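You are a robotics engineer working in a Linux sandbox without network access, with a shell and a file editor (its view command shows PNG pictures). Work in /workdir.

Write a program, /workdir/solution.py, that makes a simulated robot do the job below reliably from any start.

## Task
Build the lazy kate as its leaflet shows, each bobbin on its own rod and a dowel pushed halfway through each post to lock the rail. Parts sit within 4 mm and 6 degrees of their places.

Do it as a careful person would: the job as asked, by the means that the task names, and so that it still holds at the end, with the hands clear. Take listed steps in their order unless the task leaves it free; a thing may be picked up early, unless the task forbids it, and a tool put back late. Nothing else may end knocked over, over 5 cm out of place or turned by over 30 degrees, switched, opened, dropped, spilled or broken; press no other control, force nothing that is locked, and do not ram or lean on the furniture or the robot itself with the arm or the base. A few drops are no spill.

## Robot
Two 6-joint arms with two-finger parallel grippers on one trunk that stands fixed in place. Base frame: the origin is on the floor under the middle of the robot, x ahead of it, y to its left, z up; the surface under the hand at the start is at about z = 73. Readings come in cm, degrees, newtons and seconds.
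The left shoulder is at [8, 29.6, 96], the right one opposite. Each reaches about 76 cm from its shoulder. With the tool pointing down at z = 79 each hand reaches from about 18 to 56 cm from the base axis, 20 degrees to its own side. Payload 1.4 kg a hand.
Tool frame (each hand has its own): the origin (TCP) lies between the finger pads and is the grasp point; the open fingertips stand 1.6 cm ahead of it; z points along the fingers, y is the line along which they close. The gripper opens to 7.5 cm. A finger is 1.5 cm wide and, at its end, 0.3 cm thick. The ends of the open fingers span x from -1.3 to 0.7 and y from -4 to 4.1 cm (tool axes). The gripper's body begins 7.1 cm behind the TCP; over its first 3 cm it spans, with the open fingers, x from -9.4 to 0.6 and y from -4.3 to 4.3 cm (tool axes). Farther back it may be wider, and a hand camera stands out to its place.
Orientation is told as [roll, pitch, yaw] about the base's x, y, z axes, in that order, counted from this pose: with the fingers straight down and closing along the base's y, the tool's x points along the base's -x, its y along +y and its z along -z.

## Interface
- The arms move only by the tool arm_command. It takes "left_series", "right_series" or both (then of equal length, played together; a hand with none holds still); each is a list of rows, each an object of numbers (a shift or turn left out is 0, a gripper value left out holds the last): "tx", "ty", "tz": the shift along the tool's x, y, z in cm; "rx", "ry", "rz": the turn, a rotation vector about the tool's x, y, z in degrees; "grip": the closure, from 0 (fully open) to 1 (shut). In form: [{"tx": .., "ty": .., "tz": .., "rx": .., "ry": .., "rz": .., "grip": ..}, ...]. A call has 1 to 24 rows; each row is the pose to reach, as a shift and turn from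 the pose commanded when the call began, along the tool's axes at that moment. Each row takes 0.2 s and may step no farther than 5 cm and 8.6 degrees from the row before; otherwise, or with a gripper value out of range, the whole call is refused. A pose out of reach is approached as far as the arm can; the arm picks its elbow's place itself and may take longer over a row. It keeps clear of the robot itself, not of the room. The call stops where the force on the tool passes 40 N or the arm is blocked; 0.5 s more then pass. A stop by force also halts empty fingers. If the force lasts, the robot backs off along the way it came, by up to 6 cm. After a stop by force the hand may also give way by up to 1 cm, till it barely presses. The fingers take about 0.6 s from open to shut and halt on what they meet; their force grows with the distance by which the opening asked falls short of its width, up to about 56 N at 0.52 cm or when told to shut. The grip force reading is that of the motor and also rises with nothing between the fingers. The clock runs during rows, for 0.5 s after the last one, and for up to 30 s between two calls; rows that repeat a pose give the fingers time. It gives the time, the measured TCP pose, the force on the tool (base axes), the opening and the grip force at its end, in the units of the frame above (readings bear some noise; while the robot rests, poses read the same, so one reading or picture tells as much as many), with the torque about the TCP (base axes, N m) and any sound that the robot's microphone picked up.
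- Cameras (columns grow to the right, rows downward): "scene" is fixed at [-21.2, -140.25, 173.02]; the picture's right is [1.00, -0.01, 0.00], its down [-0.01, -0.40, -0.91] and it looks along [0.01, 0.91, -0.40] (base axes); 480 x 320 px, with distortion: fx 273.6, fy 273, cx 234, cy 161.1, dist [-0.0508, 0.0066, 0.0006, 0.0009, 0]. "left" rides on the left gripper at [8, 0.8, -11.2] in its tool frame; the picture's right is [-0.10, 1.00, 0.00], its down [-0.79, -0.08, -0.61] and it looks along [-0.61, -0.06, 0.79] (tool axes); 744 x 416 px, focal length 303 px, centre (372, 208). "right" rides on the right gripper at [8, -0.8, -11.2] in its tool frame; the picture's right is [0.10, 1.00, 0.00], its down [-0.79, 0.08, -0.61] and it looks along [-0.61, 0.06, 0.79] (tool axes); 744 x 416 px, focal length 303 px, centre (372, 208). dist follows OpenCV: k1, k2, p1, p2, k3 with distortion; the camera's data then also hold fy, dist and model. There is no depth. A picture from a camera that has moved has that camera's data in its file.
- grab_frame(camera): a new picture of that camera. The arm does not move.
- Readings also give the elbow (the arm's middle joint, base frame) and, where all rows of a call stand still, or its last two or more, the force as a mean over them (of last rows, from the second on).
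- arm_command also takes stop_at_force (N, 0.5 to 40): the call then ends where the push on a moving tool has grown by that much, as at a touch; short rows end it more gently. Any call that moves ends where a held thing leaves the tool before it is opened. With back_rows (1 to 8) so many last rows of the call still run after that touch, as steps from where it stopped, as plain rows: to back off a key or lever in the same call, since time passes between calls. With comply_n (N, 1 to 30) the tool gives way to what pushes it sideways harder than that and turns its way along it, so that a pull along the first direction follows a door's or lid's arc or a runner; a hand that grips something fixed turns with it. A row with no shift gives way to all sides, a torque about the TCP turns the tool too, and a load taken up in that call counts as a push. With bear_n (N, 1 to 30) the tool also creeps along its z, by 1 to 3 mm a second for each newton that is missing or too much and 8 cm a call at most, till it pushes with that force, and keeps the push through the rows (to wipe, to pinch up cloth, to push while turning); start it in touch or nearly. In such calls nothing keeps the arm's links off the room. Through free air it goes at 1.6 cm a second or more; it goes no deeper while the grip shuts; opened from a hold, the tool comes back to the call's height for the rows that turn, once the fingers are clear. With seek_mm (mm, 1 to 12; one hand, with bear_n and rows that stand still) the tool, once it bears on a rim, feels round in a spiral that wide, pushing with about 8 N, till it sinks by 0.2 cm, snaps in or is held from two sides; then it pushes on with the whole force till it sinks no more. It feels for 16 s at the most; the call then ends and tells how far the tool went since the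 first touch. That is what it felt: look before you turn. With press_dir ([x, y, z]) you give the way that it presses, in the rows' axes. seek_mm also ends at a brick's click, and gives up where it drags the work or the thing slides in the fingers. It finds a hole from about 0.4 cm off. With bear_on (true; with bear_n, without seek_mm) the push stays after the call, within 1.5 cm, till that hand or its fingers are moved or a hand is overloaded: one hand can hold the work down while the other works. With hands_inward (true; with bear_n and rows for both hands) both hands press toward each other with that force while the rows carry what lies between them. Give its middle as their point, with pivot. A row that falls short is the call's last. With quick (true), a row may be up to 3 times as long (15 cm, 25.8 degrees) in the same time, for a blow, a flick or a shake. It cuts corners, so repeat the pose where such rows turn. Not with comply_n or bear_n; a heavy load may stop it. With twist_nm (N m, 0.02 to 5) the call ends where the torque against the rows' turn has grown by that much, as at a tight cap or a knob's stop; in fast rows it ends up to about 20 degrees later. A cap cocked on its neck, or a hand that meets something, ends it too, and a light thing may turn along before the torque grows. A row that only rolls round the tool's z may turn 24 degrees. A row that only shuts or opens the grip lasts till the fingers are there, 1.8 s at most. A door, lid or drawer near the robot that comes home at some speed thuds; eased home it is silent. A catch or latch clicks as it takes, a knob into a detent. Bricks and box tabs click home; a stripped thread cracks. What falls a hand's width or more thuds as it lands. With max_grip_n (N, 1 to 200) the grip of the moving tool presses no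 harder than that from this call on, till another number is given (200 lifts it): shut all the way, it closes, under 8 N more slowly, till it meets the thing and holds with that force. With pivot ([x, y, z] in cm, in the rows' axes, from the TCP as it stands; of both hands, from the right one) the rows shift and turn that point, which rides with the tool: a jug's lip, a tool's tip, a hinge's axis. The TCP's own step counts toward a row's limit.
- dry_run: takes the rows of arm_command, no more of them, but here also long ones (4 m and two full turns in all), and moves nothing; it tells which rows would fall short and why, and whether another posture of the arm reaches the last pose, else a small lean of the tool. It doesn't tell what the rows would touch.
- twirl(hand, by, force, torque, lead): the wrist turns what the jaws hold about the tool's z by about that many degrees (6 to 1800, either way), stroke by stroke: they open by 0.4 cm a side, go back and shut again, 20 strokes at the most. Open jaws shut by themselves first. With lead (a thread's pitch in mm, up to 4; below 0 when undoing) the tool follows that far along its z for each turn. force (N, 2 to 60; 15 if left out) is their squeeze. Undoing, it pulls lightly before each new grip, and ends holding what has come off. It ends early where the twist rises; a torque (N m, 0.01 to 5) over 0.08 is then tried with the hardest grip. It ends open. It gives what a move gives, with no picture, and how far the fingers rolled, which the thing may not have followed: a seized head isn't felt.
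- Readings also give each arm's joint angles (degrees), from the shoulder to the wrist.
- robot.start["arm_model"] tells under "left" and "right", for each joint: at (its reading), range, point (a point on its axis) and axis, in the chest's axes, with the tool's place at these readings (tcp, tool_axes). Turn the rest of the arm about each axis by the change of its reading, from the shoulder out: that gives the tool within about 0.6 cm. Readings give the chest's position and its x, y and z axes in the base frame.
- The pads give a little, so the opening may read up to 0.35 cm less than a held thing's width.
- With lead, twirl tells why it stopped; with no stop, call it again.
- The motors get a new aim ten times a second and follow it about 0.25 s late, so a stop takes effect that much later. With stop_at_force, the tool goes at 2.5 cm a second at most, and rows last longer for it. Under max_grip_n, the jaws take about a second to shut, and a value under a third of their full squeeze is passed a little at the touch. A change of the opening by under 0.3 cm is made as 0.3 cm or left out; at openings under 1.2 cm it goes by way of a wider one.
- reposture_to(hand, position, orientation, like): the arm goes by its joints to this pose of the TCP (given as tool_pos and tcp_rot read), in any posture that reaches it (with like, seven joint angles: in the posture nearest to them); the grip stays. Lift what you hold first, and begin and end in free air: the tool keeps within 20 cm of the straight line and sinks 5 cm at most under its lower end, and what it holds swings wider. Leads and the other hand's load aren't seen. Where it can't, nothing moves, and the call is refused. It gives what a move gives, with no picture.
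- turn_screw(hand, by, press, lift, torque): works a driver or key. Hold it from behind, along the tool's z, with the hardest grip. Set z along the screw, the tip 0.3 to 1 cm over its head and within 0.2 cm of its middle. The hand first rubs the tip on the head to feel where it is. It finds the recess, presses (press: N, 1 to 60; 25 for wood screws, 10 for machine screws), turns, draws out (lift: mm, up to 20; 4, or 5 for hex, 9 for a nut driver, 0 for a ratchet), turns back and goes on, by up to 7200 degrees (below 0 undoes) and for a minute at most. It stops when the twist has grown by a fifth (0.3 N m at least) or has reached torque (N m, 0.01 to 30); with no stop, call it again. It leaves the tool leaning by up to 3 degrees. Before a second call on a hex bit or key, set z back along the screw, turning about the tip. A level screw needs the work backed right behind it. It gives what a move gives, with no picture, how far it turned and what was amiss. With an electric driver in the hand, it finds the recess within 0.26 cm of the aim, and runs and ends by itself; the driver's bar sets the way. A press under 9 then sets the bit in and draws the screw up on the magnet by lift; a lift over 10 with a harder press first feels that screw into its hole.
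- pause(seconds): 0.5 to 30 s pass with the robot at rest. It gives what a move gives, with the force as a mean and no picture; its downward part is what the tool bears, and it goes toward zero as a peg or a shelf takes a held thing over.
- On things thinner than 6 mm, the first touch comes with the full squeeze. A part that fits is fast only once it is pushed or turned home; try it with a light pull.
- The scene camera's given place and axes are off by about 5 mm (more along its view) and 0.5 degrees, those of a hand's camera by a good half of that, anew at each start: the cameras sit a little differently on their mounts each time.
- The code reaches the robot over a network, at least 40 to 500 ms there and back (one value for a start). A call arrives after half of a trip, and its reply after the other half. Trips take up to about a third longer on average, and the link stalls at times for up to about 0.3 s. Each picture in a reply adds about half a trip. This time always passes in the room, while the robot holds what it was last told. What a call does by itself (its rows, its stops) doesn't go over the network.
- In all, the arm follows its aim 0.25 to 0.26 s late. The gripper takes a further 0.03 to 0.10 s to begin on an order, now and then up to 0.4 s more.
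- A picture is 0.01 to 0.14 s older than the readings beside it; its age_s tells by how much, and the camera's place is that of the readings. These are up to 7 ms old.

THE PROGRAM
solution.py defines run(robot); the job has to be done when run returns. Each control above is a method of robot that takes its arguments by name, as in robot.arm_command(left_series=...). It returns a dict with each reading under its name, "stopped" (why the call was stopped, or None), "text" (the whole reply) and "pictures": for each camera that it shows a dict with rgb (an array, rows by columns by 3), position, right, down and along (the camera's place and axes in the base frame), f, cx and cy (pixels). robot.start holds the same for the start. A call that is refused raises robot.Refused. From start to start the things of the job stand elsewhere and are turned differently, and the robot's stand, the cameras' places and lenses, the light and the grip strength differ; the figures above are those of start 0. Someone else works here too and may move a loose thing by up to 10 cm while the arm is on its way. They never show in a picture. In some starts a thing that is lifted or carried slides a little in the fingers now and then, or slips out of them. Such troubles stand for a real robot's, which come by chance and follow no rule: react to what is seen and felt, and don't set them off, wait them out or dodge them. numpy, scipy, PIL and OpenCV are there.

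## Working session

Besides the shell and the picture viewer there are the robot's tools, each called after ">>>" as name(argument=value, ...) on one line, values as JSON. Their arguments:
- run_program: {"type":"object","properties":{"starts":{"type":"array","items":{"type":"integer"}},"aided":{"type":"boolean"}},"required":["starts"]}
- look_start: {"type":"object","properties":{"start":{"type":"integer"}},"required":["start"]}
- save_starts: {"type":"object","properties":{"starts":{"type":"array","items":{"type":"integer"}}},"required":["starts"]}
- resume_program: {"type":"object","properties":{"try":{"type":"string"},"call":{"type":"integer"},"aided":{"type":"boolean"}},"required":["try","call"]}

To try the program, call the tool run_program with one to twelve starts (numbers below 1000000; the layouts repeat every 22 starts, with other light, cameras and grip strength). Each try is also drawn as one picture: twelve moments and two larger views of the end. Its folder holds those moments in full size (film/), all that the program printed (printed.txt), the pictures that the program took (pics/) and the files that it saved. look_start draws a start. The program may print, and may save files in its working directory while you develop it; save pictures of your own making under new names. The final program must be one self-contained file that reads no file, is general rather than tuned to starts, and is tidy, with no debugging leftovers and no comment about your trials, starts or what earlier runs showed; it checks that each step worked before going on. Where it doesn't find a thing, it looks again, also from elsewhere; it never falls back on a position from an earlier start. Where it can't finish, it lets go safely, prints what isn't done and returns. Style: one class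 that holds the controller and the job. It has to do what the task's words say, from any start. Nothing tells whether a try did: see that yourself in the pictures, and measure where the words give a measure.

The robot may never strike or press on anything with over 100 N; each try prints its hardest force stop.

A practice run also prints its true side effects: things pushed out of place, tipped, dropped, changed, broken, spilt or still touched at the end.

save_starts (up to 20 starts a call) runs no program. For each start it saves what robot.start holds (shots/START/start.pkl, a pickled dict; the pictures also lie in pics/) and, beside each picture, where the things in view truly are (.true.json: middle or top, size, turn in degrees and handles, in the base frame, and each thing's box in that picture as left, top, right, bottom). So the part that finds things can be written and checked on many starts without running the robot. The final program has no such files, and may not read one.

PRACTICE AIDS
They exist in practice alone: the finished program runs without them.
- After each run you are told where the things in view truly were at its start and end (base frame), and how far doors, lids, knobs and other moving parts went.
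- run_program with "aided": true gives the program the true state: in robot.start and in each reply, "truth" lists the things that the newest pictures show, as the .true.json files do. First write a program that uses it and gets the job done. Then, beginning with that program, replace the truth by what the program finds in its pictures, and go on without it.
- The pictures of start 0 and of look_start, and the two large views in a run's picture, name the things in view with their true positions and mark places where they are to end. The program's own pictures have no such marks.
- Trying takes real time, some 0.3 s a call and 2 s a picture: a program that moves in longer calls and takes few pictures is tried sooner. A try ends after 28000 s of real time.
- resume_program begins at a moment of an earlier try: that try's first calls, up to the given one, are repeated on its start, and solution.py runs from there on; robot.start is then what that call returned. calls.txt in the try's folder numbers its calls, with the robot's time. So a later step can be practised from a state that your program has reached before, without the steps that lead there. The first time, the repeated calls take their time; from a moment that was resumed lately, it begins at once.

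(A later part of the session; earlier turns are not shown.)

View /workdir/runs/032_start104/film.png

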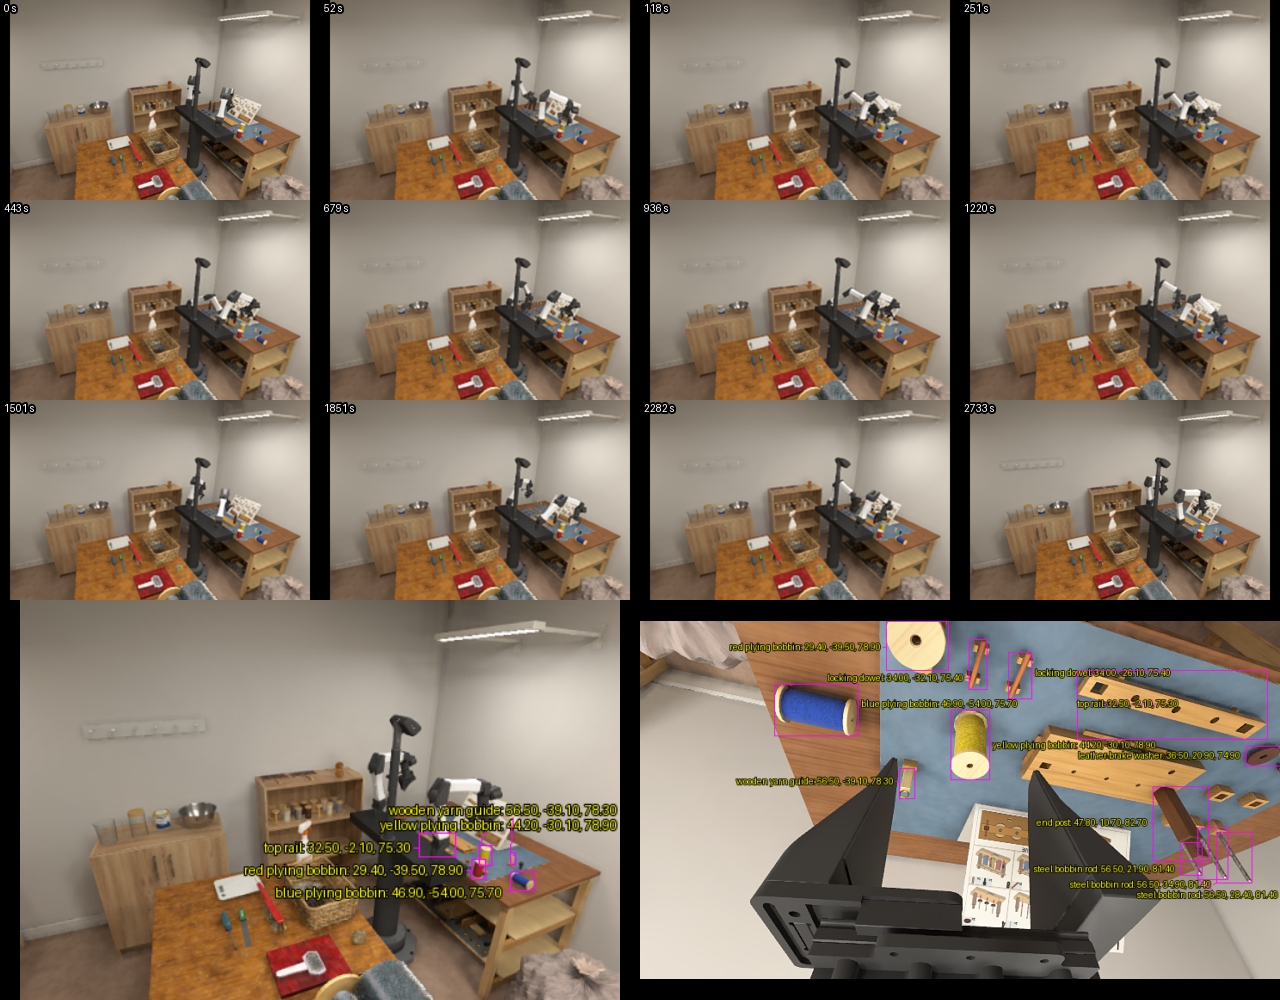

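View /workdir/runs/032_start100/film.png

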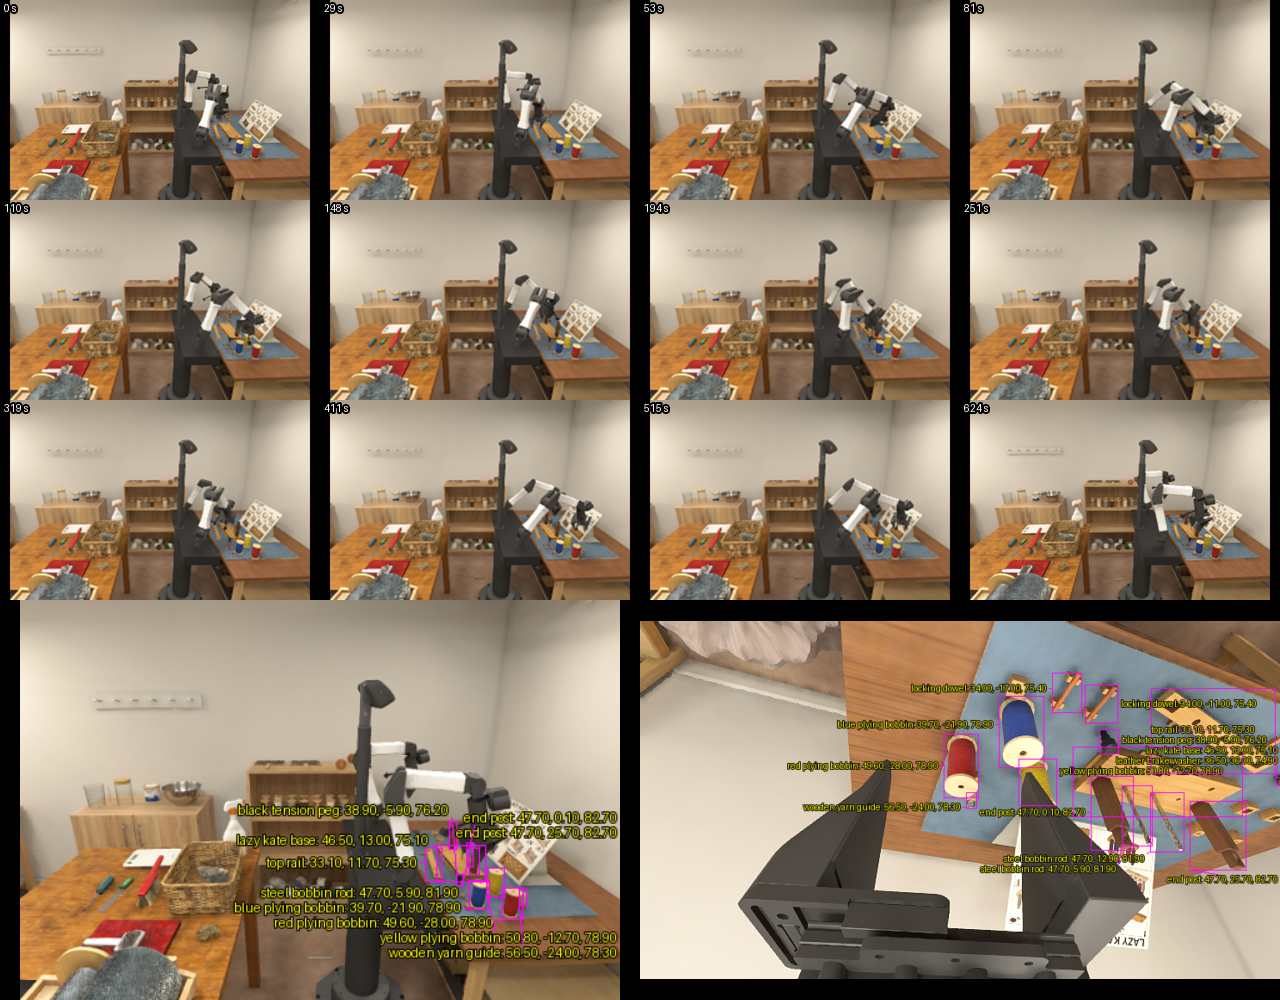

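View /workdir/runs/032_start95/film.png

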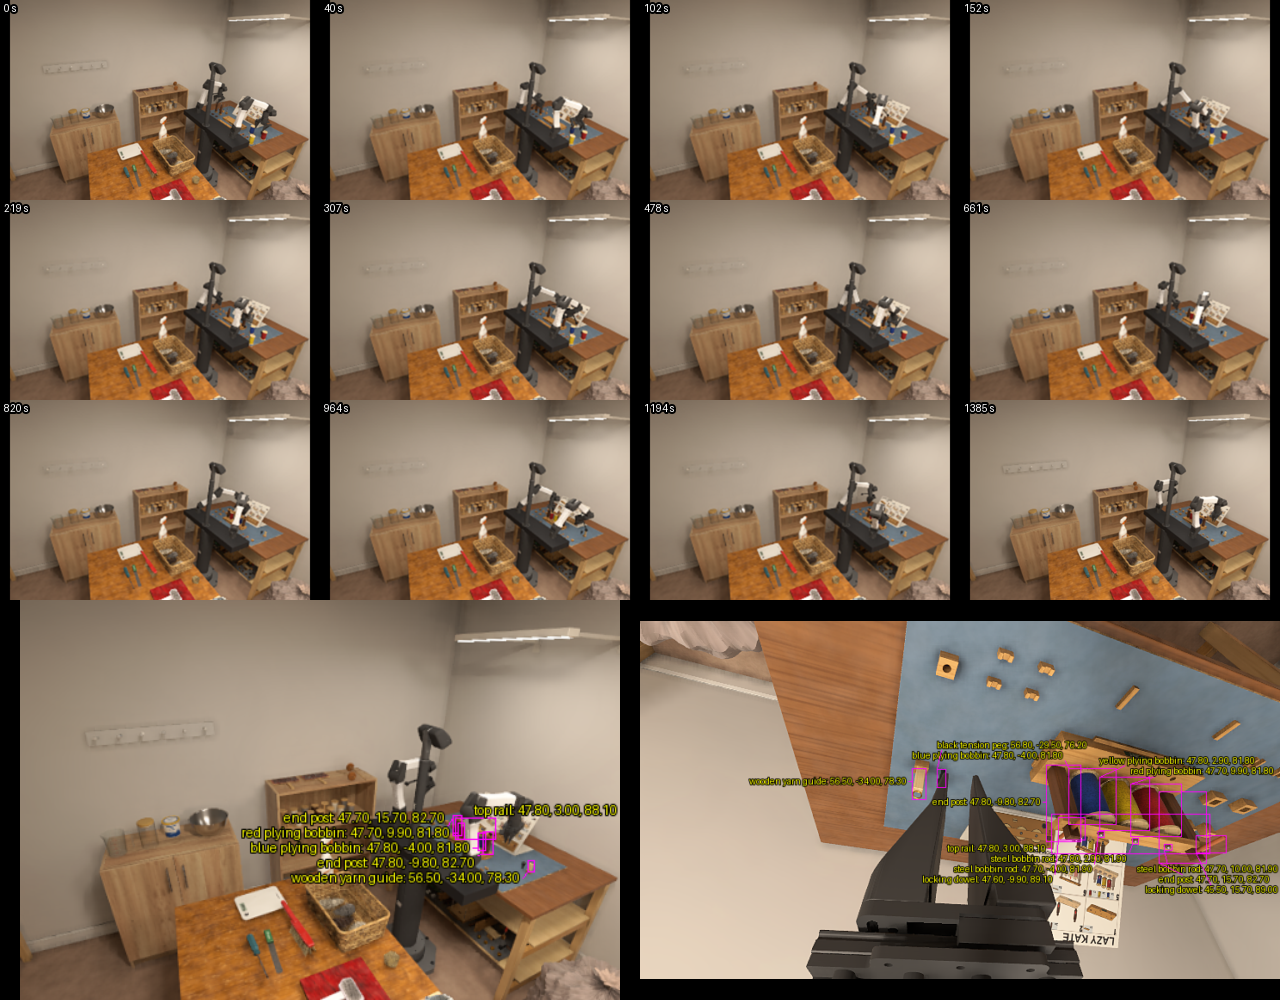

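```bash
cd /workdir && wc -l src/* && cat src/f_* src/g_*
```

```text
    72 src/a_geom.py
    96 src/b_model.py
   344 src/c_vision.py
   288 src/d_arm.py
   132 src/e_errors.py
   410 src/e_parts.py
   198 src/f_ctrl.py
   307 src/g_see.py
   227 src/h_grasp.py
   261 src/i_job.py
  2335 total
class LazyKate:
    """The controller and the job. A step that does not work raises RuntimeError and is tried again."""

    def __init__(self, robot):
        self.robot = robot
        self.random = np.random.default_rng(0)
        self.left, self.right = self.arms = [make_arm(robot.start, side) for side in ('left', 'right')]
        for arm in self.arms:
            arm.foot = pose(-np.array(KIT_GUESS))
            locate(arm)
        self.board, self.table, self.leaflet = body('board', BOARD), body('table', TABLE), body('leaflet', LEAFLET)
        self.base = SimpleNamespace(name='base', solids=BASE, colour='pine', middle=1.2 * Z, frame=np.eye(4),
                                    rest=np.eye(4), seat=np.eye(4), spread=IN_FENCE, doubt=IN_FENCE, lean=0.0)
        self.steps = list_steps(self.base)
        self.parts = [part for step in self.steps for part in step]
        self.unknown = [body('unknown things', [block('room', (0, 0, 8), (70, 150, 18))])]

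    @property
    def scene(self):
        return [self.board, self.base, self.table, self.leaflet] + [part for part in self.parts if part.found]

    @property
    def missing(self):
        return [part for part in self.parts if not part.found]

    @property
    def unseated(self):
        return [part for part in self.parts if not part.seated]

    def other(self, arm):
        return self.right if arm is self.left else self.left

    # ------------------------------------------------------------ moving

    def take_in(self, reply):
        for arm in self.arms:
            arm.gap = reply[arm.side + '_finger_gap']
            follow(arm, read_pose(reply, arm.side))

    def command(self, arm, rows, **options):
        """Sends rows to one arm, and checks that what is held still is. Gives the reason of a stop, if any."""
        try:
            reply = self.robot.arm_command(**{arm.side + '_series': rows}, **options)
        except self.robot.Refused as refusal:
            raise RuntimeError(f'a move was refused: {refusal}') from refusal
        self.take_in(reply)
        self.trace(arm, rows, options, reply)
        for each in self.arms:
            if each.part and not grips_width(each, each.width):
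                self.take_in(self.robot.pause(seconds=1.5))
                part, each.width = each.part, each.gap + 0.1
                if each.gap < 0.25:
                    each.part, part.found = None, False
                raise RuntimeError(f'the {part.name} slipped in the {each.side} hand')
        return reply['stopped']

    def play(self, arm, postures, rest=1, **options):
        """Runs through true postures, one a row, or more rows where a step is too long for one."""
        aims = [reading_for(arm, joints) for joints in postures]
        aims += aims[-1:] * rest
        for _ in range(12):
            rows, at = [], arm.read
            while aims and len(rows) < 24:
                twist = twist_between(at, aims[0], at[:3, 3])
                count = int(max(np.linalg.norm(twist[:3]) / 4.5, np.linalg.norm(twist[3:]) / 8)) + 1
                at = aims.pop(0) if count == 1 else twisted(at, twist / count, at[:3, 3])
                step = inverse(arm.read) @ at
                rows.append(dict(zip(('tx', 'ty', 'tz', 'rx', 'ry', 'rz'), np.r_[step[:3, 3], turn_of(step)].tolist())))
            stopped = self.command(arm, rows, **options)
            if stopped or not aims:
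                return stopped
        return 'the way is too long'

    def slide(self, arm, tool, step=0.6, stir=0.0, **options):
        """Moves the tool in a straight line, or circling round that line by stir."""
        start = arm.tool
        twist = twist_between(start, tool, start[:3, 3])
        length = max(np.linalg.norm(twist[:3]), np.linalg.norm(twist[3:]) / 2.5)
        count = max(int(np.ceil(length / step)), 22 if stir else 1)
        shifts = stirring(count, stir, unit(twist[:3]))
        tools = [shifted(twisted(start, twist * (k + 1) / count, start[:3, 3]), shifts[k]) for k in range(count)]
        return self.play(arm, joints_for(arm, np.array(tools)), **options)

    def approach(self, arm, tool, way, beyond=0.0, stir=0.0, **options):
        """Backs off and comes up to a pose along a way: the joints' friction then leaves the same error each time."""
        marks = [-1.0, -1.5, -1.4, -1.1, -0.85, -0.6, -0.4, -0.2, 0.0]
        shifts = [way * mark for mark in marks]
        if stir:
            spiral = np.linspace(0.4, beyond - 0.15, 30)[:, None] * way + stirring(30, stir, way)
            shifts += [way * 0.2, *spiral, way * beyond]
        else:
            shifts += [way * mark for mark in np.linspace(0, beyond, int(beyond / 0.2) + 1)[1:]]
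        return self.play(arm, joints_for(arm, np.array([shifted(tool, shift) for shift in shifts])), rest=0, **options)

    def bear(self, arm, way, force, **options):
        """Pushes along a way with a force."""
        return self.command(arm, [{}] * 6, bear_n=force, press_dir=(way @ arm.tool[:3, :3]).tolist(), **options)

    def set_gap(self, arm, gap, force=200):
        if abs(gap - arm.gap) > 0.2:
            self.command(arm, [{'grip': float(np.clip(1 - gap / FULL_GAP, 0, 1))}], max_grip_n=force)

    def room_for(self, arm, joints, gap, skip=(), load=None):
        """For each posture, how far an arm and a load stay from the things and from postures that proved barred."""
        things = without(self.scene, [*skip, arm.part]) + self.unknown + [body('trunk', TRUNK, arm.foot)]
        barred = [np.linalg.norm((joints - posture) * JOINT_LEVERS, axis=-1) - 2 for posture in arm.barred]
        return np.min([clearance(arm_balls(arm, joints, gap, load), things)] + barred, 0)

    def waypoints(self, arm, ends, count):
        """Postures that may lead from one to another: backed off, raised, and a number at random between the two."""
        tools = tool_at(arm, ends)
        lifts = np.array([(0, -a, -b, a + b - c, 0, 0) for a, b, c in ((8, 0, 0), (18, 0, 8), (30, -8, 15))])
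        raised = ends[:, None] + lifts
        near = [shifted(tool @ pose((0, 0, -back)), rise * Z)
                for tool, back, rise in product(tools, (0, 4, 9), (0, 4, 8, 14))]
        joints = np.vstack([*raised, raised.mean(0), joints_for(arm, np.array(near))])
        if count:
            between = tool_at(arm, ends[0] + self.random.uniform(-0.1, 1.1, (count, 1)) * (ends[1] - ends[0]))
            between[:, :3, 3] += self.random.uniform((-14, -8, 0), (8, 8, 18), (count, 3))
            joints = np.vstack([joints, joints_for(arm, between)]) + self.random.normal(0, 5, (len(joints) + count, 6))
        return joints[(joint_room(arm.linkage, joints) > 5) & (tool_at(arm, joints)[:, 2, 3] < 42)]

    def find_route(self, arm, goal):
        """Postures on a free way to a goal, or None. To pass near things or low between the loose parts is a risk."""
        load, ends, others = load_balls(arm), np.array([arm.joints, goal]), own_balls(self.other(arm))

        def measure(joints):
            balls = arm_balls(arm, joints, arm.gap, load)
            room = np.minimum(self.room_for(arm, joints, arm.gap, load=load), ball_clearance(balls, others) - 2.5)
            return room, lowest(balls), tool_at(arm, joints)[:, :3, 3]

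        end_room, end_height, end_places = measure(ends)

        def risk(joints):
            room, height, places = measure(joints)
            away = places[:, None] - end_places
            gained = (room[:, None] - end_room + 0.3) / (0.2 * np.linalg.norm(away, axis=-1) + 0.01)
            leeway = np.maximum(gained.max(1), (room - 1) / 1.5)
            climb = (end_height - 4 + 0.8 * np.linalg.norm(away[..., :2], axis=-1)).min(1)
            low = height < np.minimum(climb, LOOSE_HEIGHT)
            return np.where(leeway > 0.1, 80 * np.maximum(1 - leeway, 0) ** 2 + 50 * low, np.inf)

        nodes, known, path = ends, {}, None
        for count, bearable in ((0, 12), (30, 30), (60, 60), (120, np.inf)):
            nodes = np.vstack([nodes, self.waypoints(arm, ends, count)])
            risks = risk(nodes)
            nodes, risks = nodes[np.isfinite(risks)], risks[np.isfinite(risks)]
            path, worst = cheapest_path(nodes, risks, risk, known)
            if worst < bearable:
                break
        self.note('route', arm.side, count, round(worst, 1), path and len(path))
        return nodes[path] if path else None

    def paced(self, arm, route):
        """A route as postures one row apart, which lie closer together where it is tight."""
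        postures = []
        for start, end in zip(route, route[1:]):
            fine = np.linspace(start, end, int(np.linalg.norm((end - start) * JOINT_LEVERS) / 0.5) + 2)
            tools = tool_at(arm, fine)
            room = self.room_for(arm, fine[::4], arm.gap, load=load_balls(arm)).repeat(4)[:len(fine) - 1]
            shifts = np.linalg.norm(np.diff(tools[:, :3, 3], axis=0), axis=1)
            turns = np.degrees(np.linalg.norm(np.diff(tools[:, :3, :3], axis=0), axis=(1, 2)) / np.sqrt(2))
            rows = np.r_[0, np.cumsum(np.maximum(shifts, turns / 1.8) / np.clip(0.8 + 0.55 * room, 1.0, 3.6))]
            marks = np.linspace(0, rows[-1], int(rows[-1]) + 2)[1:]
            shares = np.interp(marks, rows, np.linspace(0, 1, len(rows)))
            postures += [start + (end - start) * share for share in shares]
        return postures

    def travel(self, arm, tool, may_park=True):
        """Takes the tool to a pose by a free way, if need be after parking the other arm."""
        goal = joints_for(arm, tool)
        if np.abs(goal - arm.joints).max() < 0.2:
            return
        route = self.find_route(arm, goal)
        if route is None and may_park and not self.other(arm).part:
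            self.park(self.other(arm))
            route = self.find_route(arm, goal)
        if route is None:
            raise RuntimeError(f'there is no free way for the {arm.side} arm')
        postures = self.paced(arm, route)
        stopped = self.play(arm, postures, rest=2)
        if stopped or np.linalg.norm(arm.tool[:3, 3] - tool[:3, 3]) > 2.5:
            reached = np.argmin(np.linalg.norm((postures - arm.joints) * JOINT_LEVERS, axis=1))
            arm.barred.append(postures[min(reached + 2, len(postures) - 1)])
            raise RuntimeError(f'the {arm.side} arm did not arrive: {stopped}')

    def park(self, arm):
        side = 1 if arm is self.left else -1
        home = arm.foot @ pose((28, 34 * side, 102), tool_axes(15, -10 * side))
        if np.linalg.norm(arm.tool[:3, 3] - home[:3, 3]) > 2:
            self.travel(arm, home, may_park=False)

    def make_way(self, arm, tools, gap):
        """Parks the other arm if it stands near some poses of this one."""
        balls = arm_balls(arm, joints_for(arm, np.array(tools)), gap, load_balls(arm))
        if ball_clearance(balls, own_balls(self.other(arm))).min() < 5:
            self.park(self.other(arm))

    # ------------------------------------------------------------ looking

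    def snap(self, arm):
        """A picture from a hand's camera, with the fingers and the other arm masked."""
        view = make_view(self.robot.grab_frame(camera=arm.side)['pictures'][arm.side])
        follow(arm, view.frame @ inverse(arm.read_camera))
        view.arm, view.frame = arm, arm.tool @ arm.camera
        hide_fingers(view, arm.tool, arm.gap)
        other = self.other(arm)
        hide_balls(view, arm_balls(other, other.joints, other.gap))
        return view

    def look(self, arm):
        """Takes a picture and corrects the arm's errors by the base and the stands in it."""
        arm.view = self.snap(arm)
        self.anchor(arm, arm.view)
        return arm.view

    def anchor(self, arm, view):
        guess = view.frame = arm.tool @ arm.camera
        slopes = error_slopes(arm, guess[:3, 3])
        prior = 3 * slopes @ arm.spread @ slopes.T + spread_of(0.1, 0.3)
        search = np.clip(8 * np.sqrt(prior[3:, 3:].trace()), 8, 45)
        fit = fit_camera(view, [self.board, self.base], self.scene, prior, search)
        anchored = fit.share > 0.6 and fit.share * fit.count > 30
        twist = twist_between(guess, view.frame, guess[:3, 3])
        self.note('anchor', arm.side, round(fit.share, 2), fit.count, twist)
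        if anchored:
            absorb(arm, slopes, twist, prior, fit.spread)
        else:
            view.frame = guess
        return anchored

    def vantage(self, arm, points, distances, merit, skip=(), blockers=None, avoid=None):
        """A free tool pose from which the camera shows some points well, and if it can the base too, with its score.

        merit rates the lines of sight; things in skip are seen through; blockers are balls that hide the points,
        and avoid those that the arm keeps away from; both are the other arm if left out.
        """
        points = np.atleast_2d(points).astype(float)
        target = points.mean(0)
        axes = np.array([tool_axes(tilt, heading) for tilt in range(-10, 66, 15) for heading in range(-120, 121, 15)])
        spots = np.array([carry(arm.camera, unit(np.array([side, -0.3, 1])) * distance)
                          for side in (-0.45, 0, 0.45) for distance in distances])
        tools = np.tile(np.eye(4), (len(axes) * len(spots), 1, 1))
        tools[:, :3, :3] = axes.repeat(len(spots), 0)
        tools[:, :3, 3] = target - (spots @ axes.transpose(0, 2, 1)).reshape(-1, 3)
        tools = np.concatenate([arm.tool[None], tools])
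        joints = joints_for(arm, tools)
        slack = joint_room(arm.linkage, joints)
        tools, joints, slack = tools[slack > 6], joints[slack > 6], slack[slack > 6]
        cameras = tools @ arm.camera
        eyes = cameras[:, :3, 3]

        def framed(places):
            local = (places - eyes[:, None]) @ cameras[:, :3, :3]
            across, down = np.abs(local[..., 0]) / local[..., 2], local[..., 1] / local[..., 2]
            between = across < (arm.gap / 2 - 0.9) / 14
            return (local[..., 2] > 0) & (across < 1.1) & (down > -0.63) & ((down < -0.17) | between & (down < 0.25))

        seen = framed(points)
        blockers = own_balls(self.other(arm)) if blockers is None else blockers
        avoid = blockers if avoid is None else avoid
        for k, point in enumerate(points):
            rays, lengths = unit(eyes - point), np.linalg.norm(eyes - point, axis=1)
            offsets = blockers[:, :3] - point
            along = np.clip(rays @ offsets.T, 0, lengths[:, None])
            beside = np.linalg.norm(offsets, axis=1) ** 2 + along * (along - 2 * rays @ offsets.T)
            seen[:, k] &= np.all(beside > (blockers[:, 3] + 0.3) ** 2, axis=1)
            seen[:, k] &= cast(without(self.scene, skip), point, rays)[0] > lengths
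        corners = np.array([(x, y, BASE_TOP) for x in (-5.6, 5.6) for y in (-15.5, -5, 5, 15.5)])
< truncated 96 characters >) / 15
                 - np.linalg.norm(eyes - target, axis=1) / 8
                 - np.linalg.norm((joints - arm.joints) * JOINT_LEVERS, axis=1) / 60)
        score += merit(unit(target - eyes)) - np.linalg.norm(carry(arm.foot, arm.linkage.foot) - target) / 15
        for batch in np.array_split(np.argsort(-score), len(score) // 40 + 1):
            balls = arm_balls(arm, joints[batch], arm.gap)
            good = (self.room_for(arm, joints[batch], arm.gap) > 2.5) & (ball_clearance(balls, avoid) > 5.5)
            good &= seen[batch].any(1) & (lowest(balls) > LOOSE_HEIGHT + 1)
            if good.any():
                best = batch[np.argmax(good)]
                return SimpleNamespace(arm=arm, tool=tools[best], score=score[best])
        return None

    def view_of(self, points, distances, merit, skip=()):
        """A view of some points by the free hand that can show them best. None if neither can."""
        places = [self.vantage(arm, points, distances, merit, skip) for arm in self.arms if not arm.part]
        best = max(filter(None, places), key=lambda place: place.score, default=None)
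        if best is None:
            return None
        self.travel(best.arm, best.tool)
        return self.look(best.arm)

    def find_kit(self):
        """Finds where each camera sits on its hand and where the kit lies."""
        for arm in self.arms:
            self.set_gap(arm, FULL_GAP)
        for arm, side in zip(self.arms, (1, -1)):
            self.travel(arm, pose((-17, 24 * side, 27), tool_axes(5, -25 * side)))
        for arm, side in zip(self.arms, (1, -1)):
            for x, y, z, tilt, heading in ((-17, 24, 27, 5, -25), (-20, 20, 31, 12, -10), (-14, 28, 30, 0, -45)):
                self.travel(arm, pose((x, y * side, z), tool_axes(tilt, heading * side)))
                if self.find_base(arm):
                    break
            else:
                raise RuntimeError(f'the {arm.side} camera did not find the base')
        self.unknown = []

    def find_base(self, arm):
        view = self.snap(arm)
        mount = fit_mount([view, make_view(self.robot.start['pictures'][arm.side])], [arm.gap] * 2, arm.read_camera)
        arm.camera = arm.camera if mount is None else mount
        self.note('mount', arm.side, mount is not None, twist_between(arm.read_camera, arm.camera, arm.camera[:3, 3]))
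        guess = view.frame = arm.tool @ arm.camera
        hide_fingers(view, arm.tool, arm.gap)
        best = (0.5, None)
        for shift in sorted(((x, y, 0) for x in range(-12, 13, 4) for y in range(-24, 25, 4)), key=np.linalg.norm):
            view.frame = shifted(guess, shift)
            fit = fit_camera(view, [self.board, self.base], self.scene, spread_of(3, 3), 25)
            best = max(best, (fit.share * (fit.count > 150), view.frame), key=lambda pair: pair[0])
            if best[0] > 0.68:
                break
        self.note('kit', best[0], shift)
        if best[1] is None:
            return False
        shift = BASE_TOP * Z - carry(guess @ inverse(best[1]), BASE_TOP * Z)
        for each in self.arms if arm is self.left else [arm]:
            each.foot = shifted(each.foot, shift * (1, 1, 0))
            locate(each)
        return self.anchor(arm, view)

    def fit_resting(self, part, views, frame, rest, spread):
        slopes = error_slopes(views[0].arm, carry(frame, part.middle))
        prior = spread + 0.3 * slopes @ views[0].arm.spread @ slopes.T + spread_of(0.005, 0.02)
        return fit_body(views, part, self.scene, frame, rest, prior)

    def fit_any(self, part, views, starts, spread):
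        """The best of the fits that begin at each of some poses."""
        fits = [self.fit_resting(part, views, start, start, spread) for start in starts if start is not None]
        return max(fits, key=support_of)

    def sight(self, part, views, spread=None, least=0.0):
        """Corrects the pose of a part that no hand holds. Tells whether it is there, or None if the views can't tell.

        With a spread, it is also looked for that far around. least is a share of its outline that must be found.
        """
        if spread is None:
            fit = self.fit_resting(part, views, part.frame, part.rest, part.spread)
        else:
            starts = [scan_body(views, part, self.scene, carry(part.frame, part.middle), spread), part.frame, part.rest]
            fit = max((self.fit_resting(part, views, start, part.rest, part.spread + 0.25 * spread)
                       for start in starts if start is not None), key=support_of)
        there = verdict(fit) and bool(fit.share > least)
        self.note('sight', part.name, there, round(fit.share, 2), fit.count, twist_between(part.rest, fit.frame, carry(part.rest, part.middle)))
        if there:
            part.frame, part.doubt = fit.frame, fit.spread
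        return there

    def sight_held(self, arm, view):
        """Corrects the pose of the part in a hand by that hand's own view or by the other's. Gives the fit."""
        part = arm.part
        guess, centre = part.frame, carry(part.frame, part.middle)
        slopes = error_slopes(arm, centre, float(view.arm is not arm), 1.0)
        prior = 2 * slopes @ arm.spread @ slopes.T + spread_of(0.03, 0.1)
        fit = fit_body([view], part, self.scene, guess, guess, prior)
        self.note('held', 'own' if view.arm is arm else 'witness', part.name, verdict(fit), round(fit.share, 2), fit.count, twist_between(guess, fit.frame, centre))
        if verdict(fit, 8):
            absorb(arm, slopes, twist_between(guess, fit.frame, centre), prior, fit.spread)
        return fit

    def track_held(self, arm, views, jolt=1.0):
        """Finds how the part lies in the fingers now, and tells whether that worked.

        It may have sunk or swung in them; jolt tells how much it was shaken. A sinking is only believed where it
        leaves the part clear of the base, which would hide the end that tells.
        """
        part, tool, across = arm.part, arm.tool, arm.tool[:3, 1]
        arm.spread[HOLD, HOLD] += jolt ** 2 * hold_spread(0.12, 1.5)
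        last, taken, down = part.frame, tool @ inverse(arm.grip), across * across[2] - Z
        pads, to_kit = place_balls(tool, np.array([(0, 0, 0, 0.9), (0, 0, 1, 0.6)])), np.kron(np.eye(2), tool[:3, :3])

        def fitted(frame):
            slopes = error_slopes(arm, carry(frame, part.middle), 0.0, 1.0)
            prior = slopes @ arm.spread @ slopes.T + spread_of(0.06, 0.3)
            return fit_body(views, part, self.scene, frame, frame, prior)

        def worth(fit):
            twist, as_taken = (twist_between(frame, fit.frame, tool[:3, 3]) for frame in (last, taken))
            sunk, risen = max(twist[2], as_taken[2] - 0.1) < -0.25, min(twist[2], as_taken[2]) > 1
            buried = sunk and clearance(place_balls(fit.frame, shape_balls(part.solids)), [self.base]) < 0.5
            if not verdict(fit) or buried or risen or clearance(pads, [body('', part.solids, fit.frame)]) > 0:
                return -np.inf
            oddness = min(np.linalg.norm(move[3:]) / 6 + np.linalg.norm(move[:3] - down * max(move[:3] @ down, 0)) * 4
                          for move in (twist, as_taken))
            forced = min(strain(tool, fit.frame, other) for other in (last, pinched(tool, fit.frame, arm.grip)))
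            return evidence(fit) - oddness - forced

        kept = best = fitted(last)
        wide = [(0.6, 6), (1.0, 20), (2.0, 12), (0.6, 40)], np.arange(0.4, 3.3, 0.4)
        narrow = [(0.5, 5)], (-0.3, 0.3)
        for spreads, sinkings in (wide, narrow):
            starts = [scan_body(views, part, self.scene, tool[:3, 3], to_kit @ hold_spread(*spread) @ to_kit.T)
                      for spread in spreads]
            starts += [shifted(pinched(tool, part.frame, arm.grip), down * sinking) for sinking in sinkings] + [taken]
            best = max([best] + [fitted(start) for start in starts if start is not None], key=worth)
            if worth(best) < evidence(kept) + 3 + 0.025 * kept.count:
                break
            part.frame = best.frame
        if part.frame is not last:
            self.note('SLID', twist_between(arm.hold, inverse(arm.tool) @ best.frame, np.zeros(3)), round(evidence(kept)), round(worth(best)))
            set_hold(arm, best.frame, 0.3, 3)
        fits = [self.sight_held(arm, view) for view in views]
        return any(map(verdict, fits)) or not any(map(is_absent, fits))

    def fit_loose(self, part, view, guess, spread):
        """Fits a part near a guess, and if that leaves a doubt looks for it as far around as a spread allows."""
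        fit = self.fit_resting(part, [view], guess, guess, spread)
        if is_clear(fit):
            return fit
        guessed = body(part.name, part.solids, guess)
        start = scan_body([view], guessed, without(self.scene, [part]), carry(guess, part.middle), spread)
        return fit if start is None else max(fit, self.fit_resting(part, [view], start, guess, spread), key=support_of)

    def fit_tilted(self, part, view, guess):
        """Fits a part that may lean any way. One view hardly tells its range, so it is put where it meets a thing."""
        frame = self.fit_loose(part, view, guess, TUMBLED).frame
        resting = landed(part, frame, unit(carry(frame, part.middle) - view.frame[:3, 3]), 3, self.scene)
        return self.fit_resting(part, [view], resting, resting, spread_of(0.1, 4))

    def detect(self, part, view):
        """Looks for a part where it last was and anywhere else in a view. Tells whether that leaves no doubt.

        It is taken to lie level unless only a tilt, as against a stand, explains what the view shows.
        A part that a hand has been at may have fallen onto anything, so one view is not enough for it.
        """
        if is_entered(part) and verdict(self.sight_seated(part, [view])):
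            return True
        best, part.found, well = 0.0, False, False
        gains, on_paper = colour_gains(view, self.scene, part.colour.replace('steel', 'silver'))
        balls, others = shape_balls(part.solids), [other for other in self.parts if other.found]
        guesses = [guess for guess in guess_poses(view, part, gains, on_paper, [self.board, self.base, self.table])
                   if clearance(place_balls(guess, balls), others) > -0.3]
        for guess, tilted in [*product([part.rest] + guesses[:7], [False]), *product(guesses[:3], [True])]:
            if tilted and well:
                break
            fit = self.fit_tilted(part, view, guess) if tilted else self.fit_loose(part, view, guess, LYING)
            centre = carry(guess, part.middle)
            twist = twist_between(guess, fit.frame, centre)
            score = fit.count * (fit.share - fit.bars.found)
            score -= 2 + 0.14 * fit.count if tilted else 1.5 * np.linalg.norm(twist[3:5])
            coloured = fit.bars is BARS['steel'] or match_silhouette(view, part, fit.frame, gains, 1)[0] > 8
            room = clearance(place_balls(fit.frame, balls), others)
            self.note('detect', part.name, 'tilted' * tilted, round(fit.share, 2), fit.count, round(score, 1), coloured, round(room, 2), carry(fit.frame, part.middle), twist[3:])
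            if verdict(fit) and coloured and room > -0.3 and score > best:
                best, part.frame, part.found, part.loose = score, fit.frame, True, True
                part.rest = fit.frame if tilted else twisted(guess, twist * (1, 1, 0, 0, 0, 1), centre)
                part.spread, well = 0.2 * TUMBLED if tilted else LYING, fit.share > 0.8 and fit.count > 45
        return well and not part.attempts and shows(view, extremes(part), without(self.scene, [part])).all()

    def pin_down(self, part, views):
        """Finds the height and tilt of a part that the first of two views shows. Tells whether both agree on it."""
        scanned = scan_body(views, part, self.scene, carry(part.frame, part.middle), blind_spread(part, views[0]))
        free = self.fit_any(part, views, [part.frame, scanned], TUMBLED)
        along = [free.frame @ pose(part.axis * part.span * k / 10) for k in range(-3, 4)]
        free = self.fit_any(part, views, along, TUMBLED)
        resting = landed(part, levelled(part, free.frame), -Z, 1, self.scene)
        level = self.fit_resting(part, views, resting, resting, LEVEL)
        frame, spread = (level.frame, LEVEL) if support_of(level) > 0.85 * support_of(free) else (free.frame, PROPPED)
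        fits = [self.fit_resting(part, [view], frame, frame, spread_of(0.05, 0.3)) for view in views]
        self.note('pin', part.name, spread is LEVEL, round(support_of(free)), round(support_of(level)), [(round(fit.share, 2), fit.count) for fit in fits], carry(frame, part.middle), frame[:3, 2])
        shares = [fit.share for fit in fits]
        agreed = all(map(verdict, fits)) and min(shares) > level.bars.found and np.mean(shares) > level.bars.clear
        if agreed:
            part.frame, part.rest, part.spread = frame, frame, spread
        return agreed

    def look_closer(self, part, view):
        """Views a part from nearer by and from other sides, until it is beyond doubt or proves not to be there."""
        shun = []
        while part.found and len(shun) < 3:
            shun.append(unit(carry(part.frame, part.middle) - view.frame[:3, 3]))
            merit = parallax(part.frame[:3, :3] @ part.axis, shun) if part.attempts else novelty(shun[1:])
            last, view = view, self.view_of(extremes(part), (21, 28, 37), merit, [part])
            if view is None or part.attempts and self.pin_down(part, [last, view]) or self.detect(part, view):
                return

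    def search(self):
        """Looks over the table, from ever new places, until each missing part is found and has been seen whole."""
        spots = np.array([(x, y, 1.5) for x in range(-18, 23, 4) for y in range(-60, 47, 4)])
        spots[:, 2] += BASE_TOP * np.all(np.abs(spots[:, :2]) < BASE[0].half[:2] + 1, axis=1)
        looks, eyes = np.zeros(len(spots)), []
        while self.missing:
            if len(eyes) > 24:
                raise RuntimeError(f'the {self.missing[0].name} was not found')
            last = carry(self.missing[0].frame, self.missing[0].middle)
            cost = np.linalg.norm((spots - last)[:, :2], axis=1) + 35 * looks
            first = spots[np.argmin(cost)]
            near = (np.linalg.norm(spots - first, axis=1) < 16) & (cost < cost.min() + 20)
            view = self.view_of(spots[near], (30, 37, 44), novelty([unit(first - eye) for eye in eyes[-5:]]))
            looks += 0.4 * near
            eyes.append(first + 30 * Z if view is None else view.frame[:3, 3])
            if view is None:
                continue
            looks += 0.8 * shows(view, spots, self.scene)
            for part in [part for part in self.missing if not self.detect(part, view)]:
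                self.look_closer(part, view)
```

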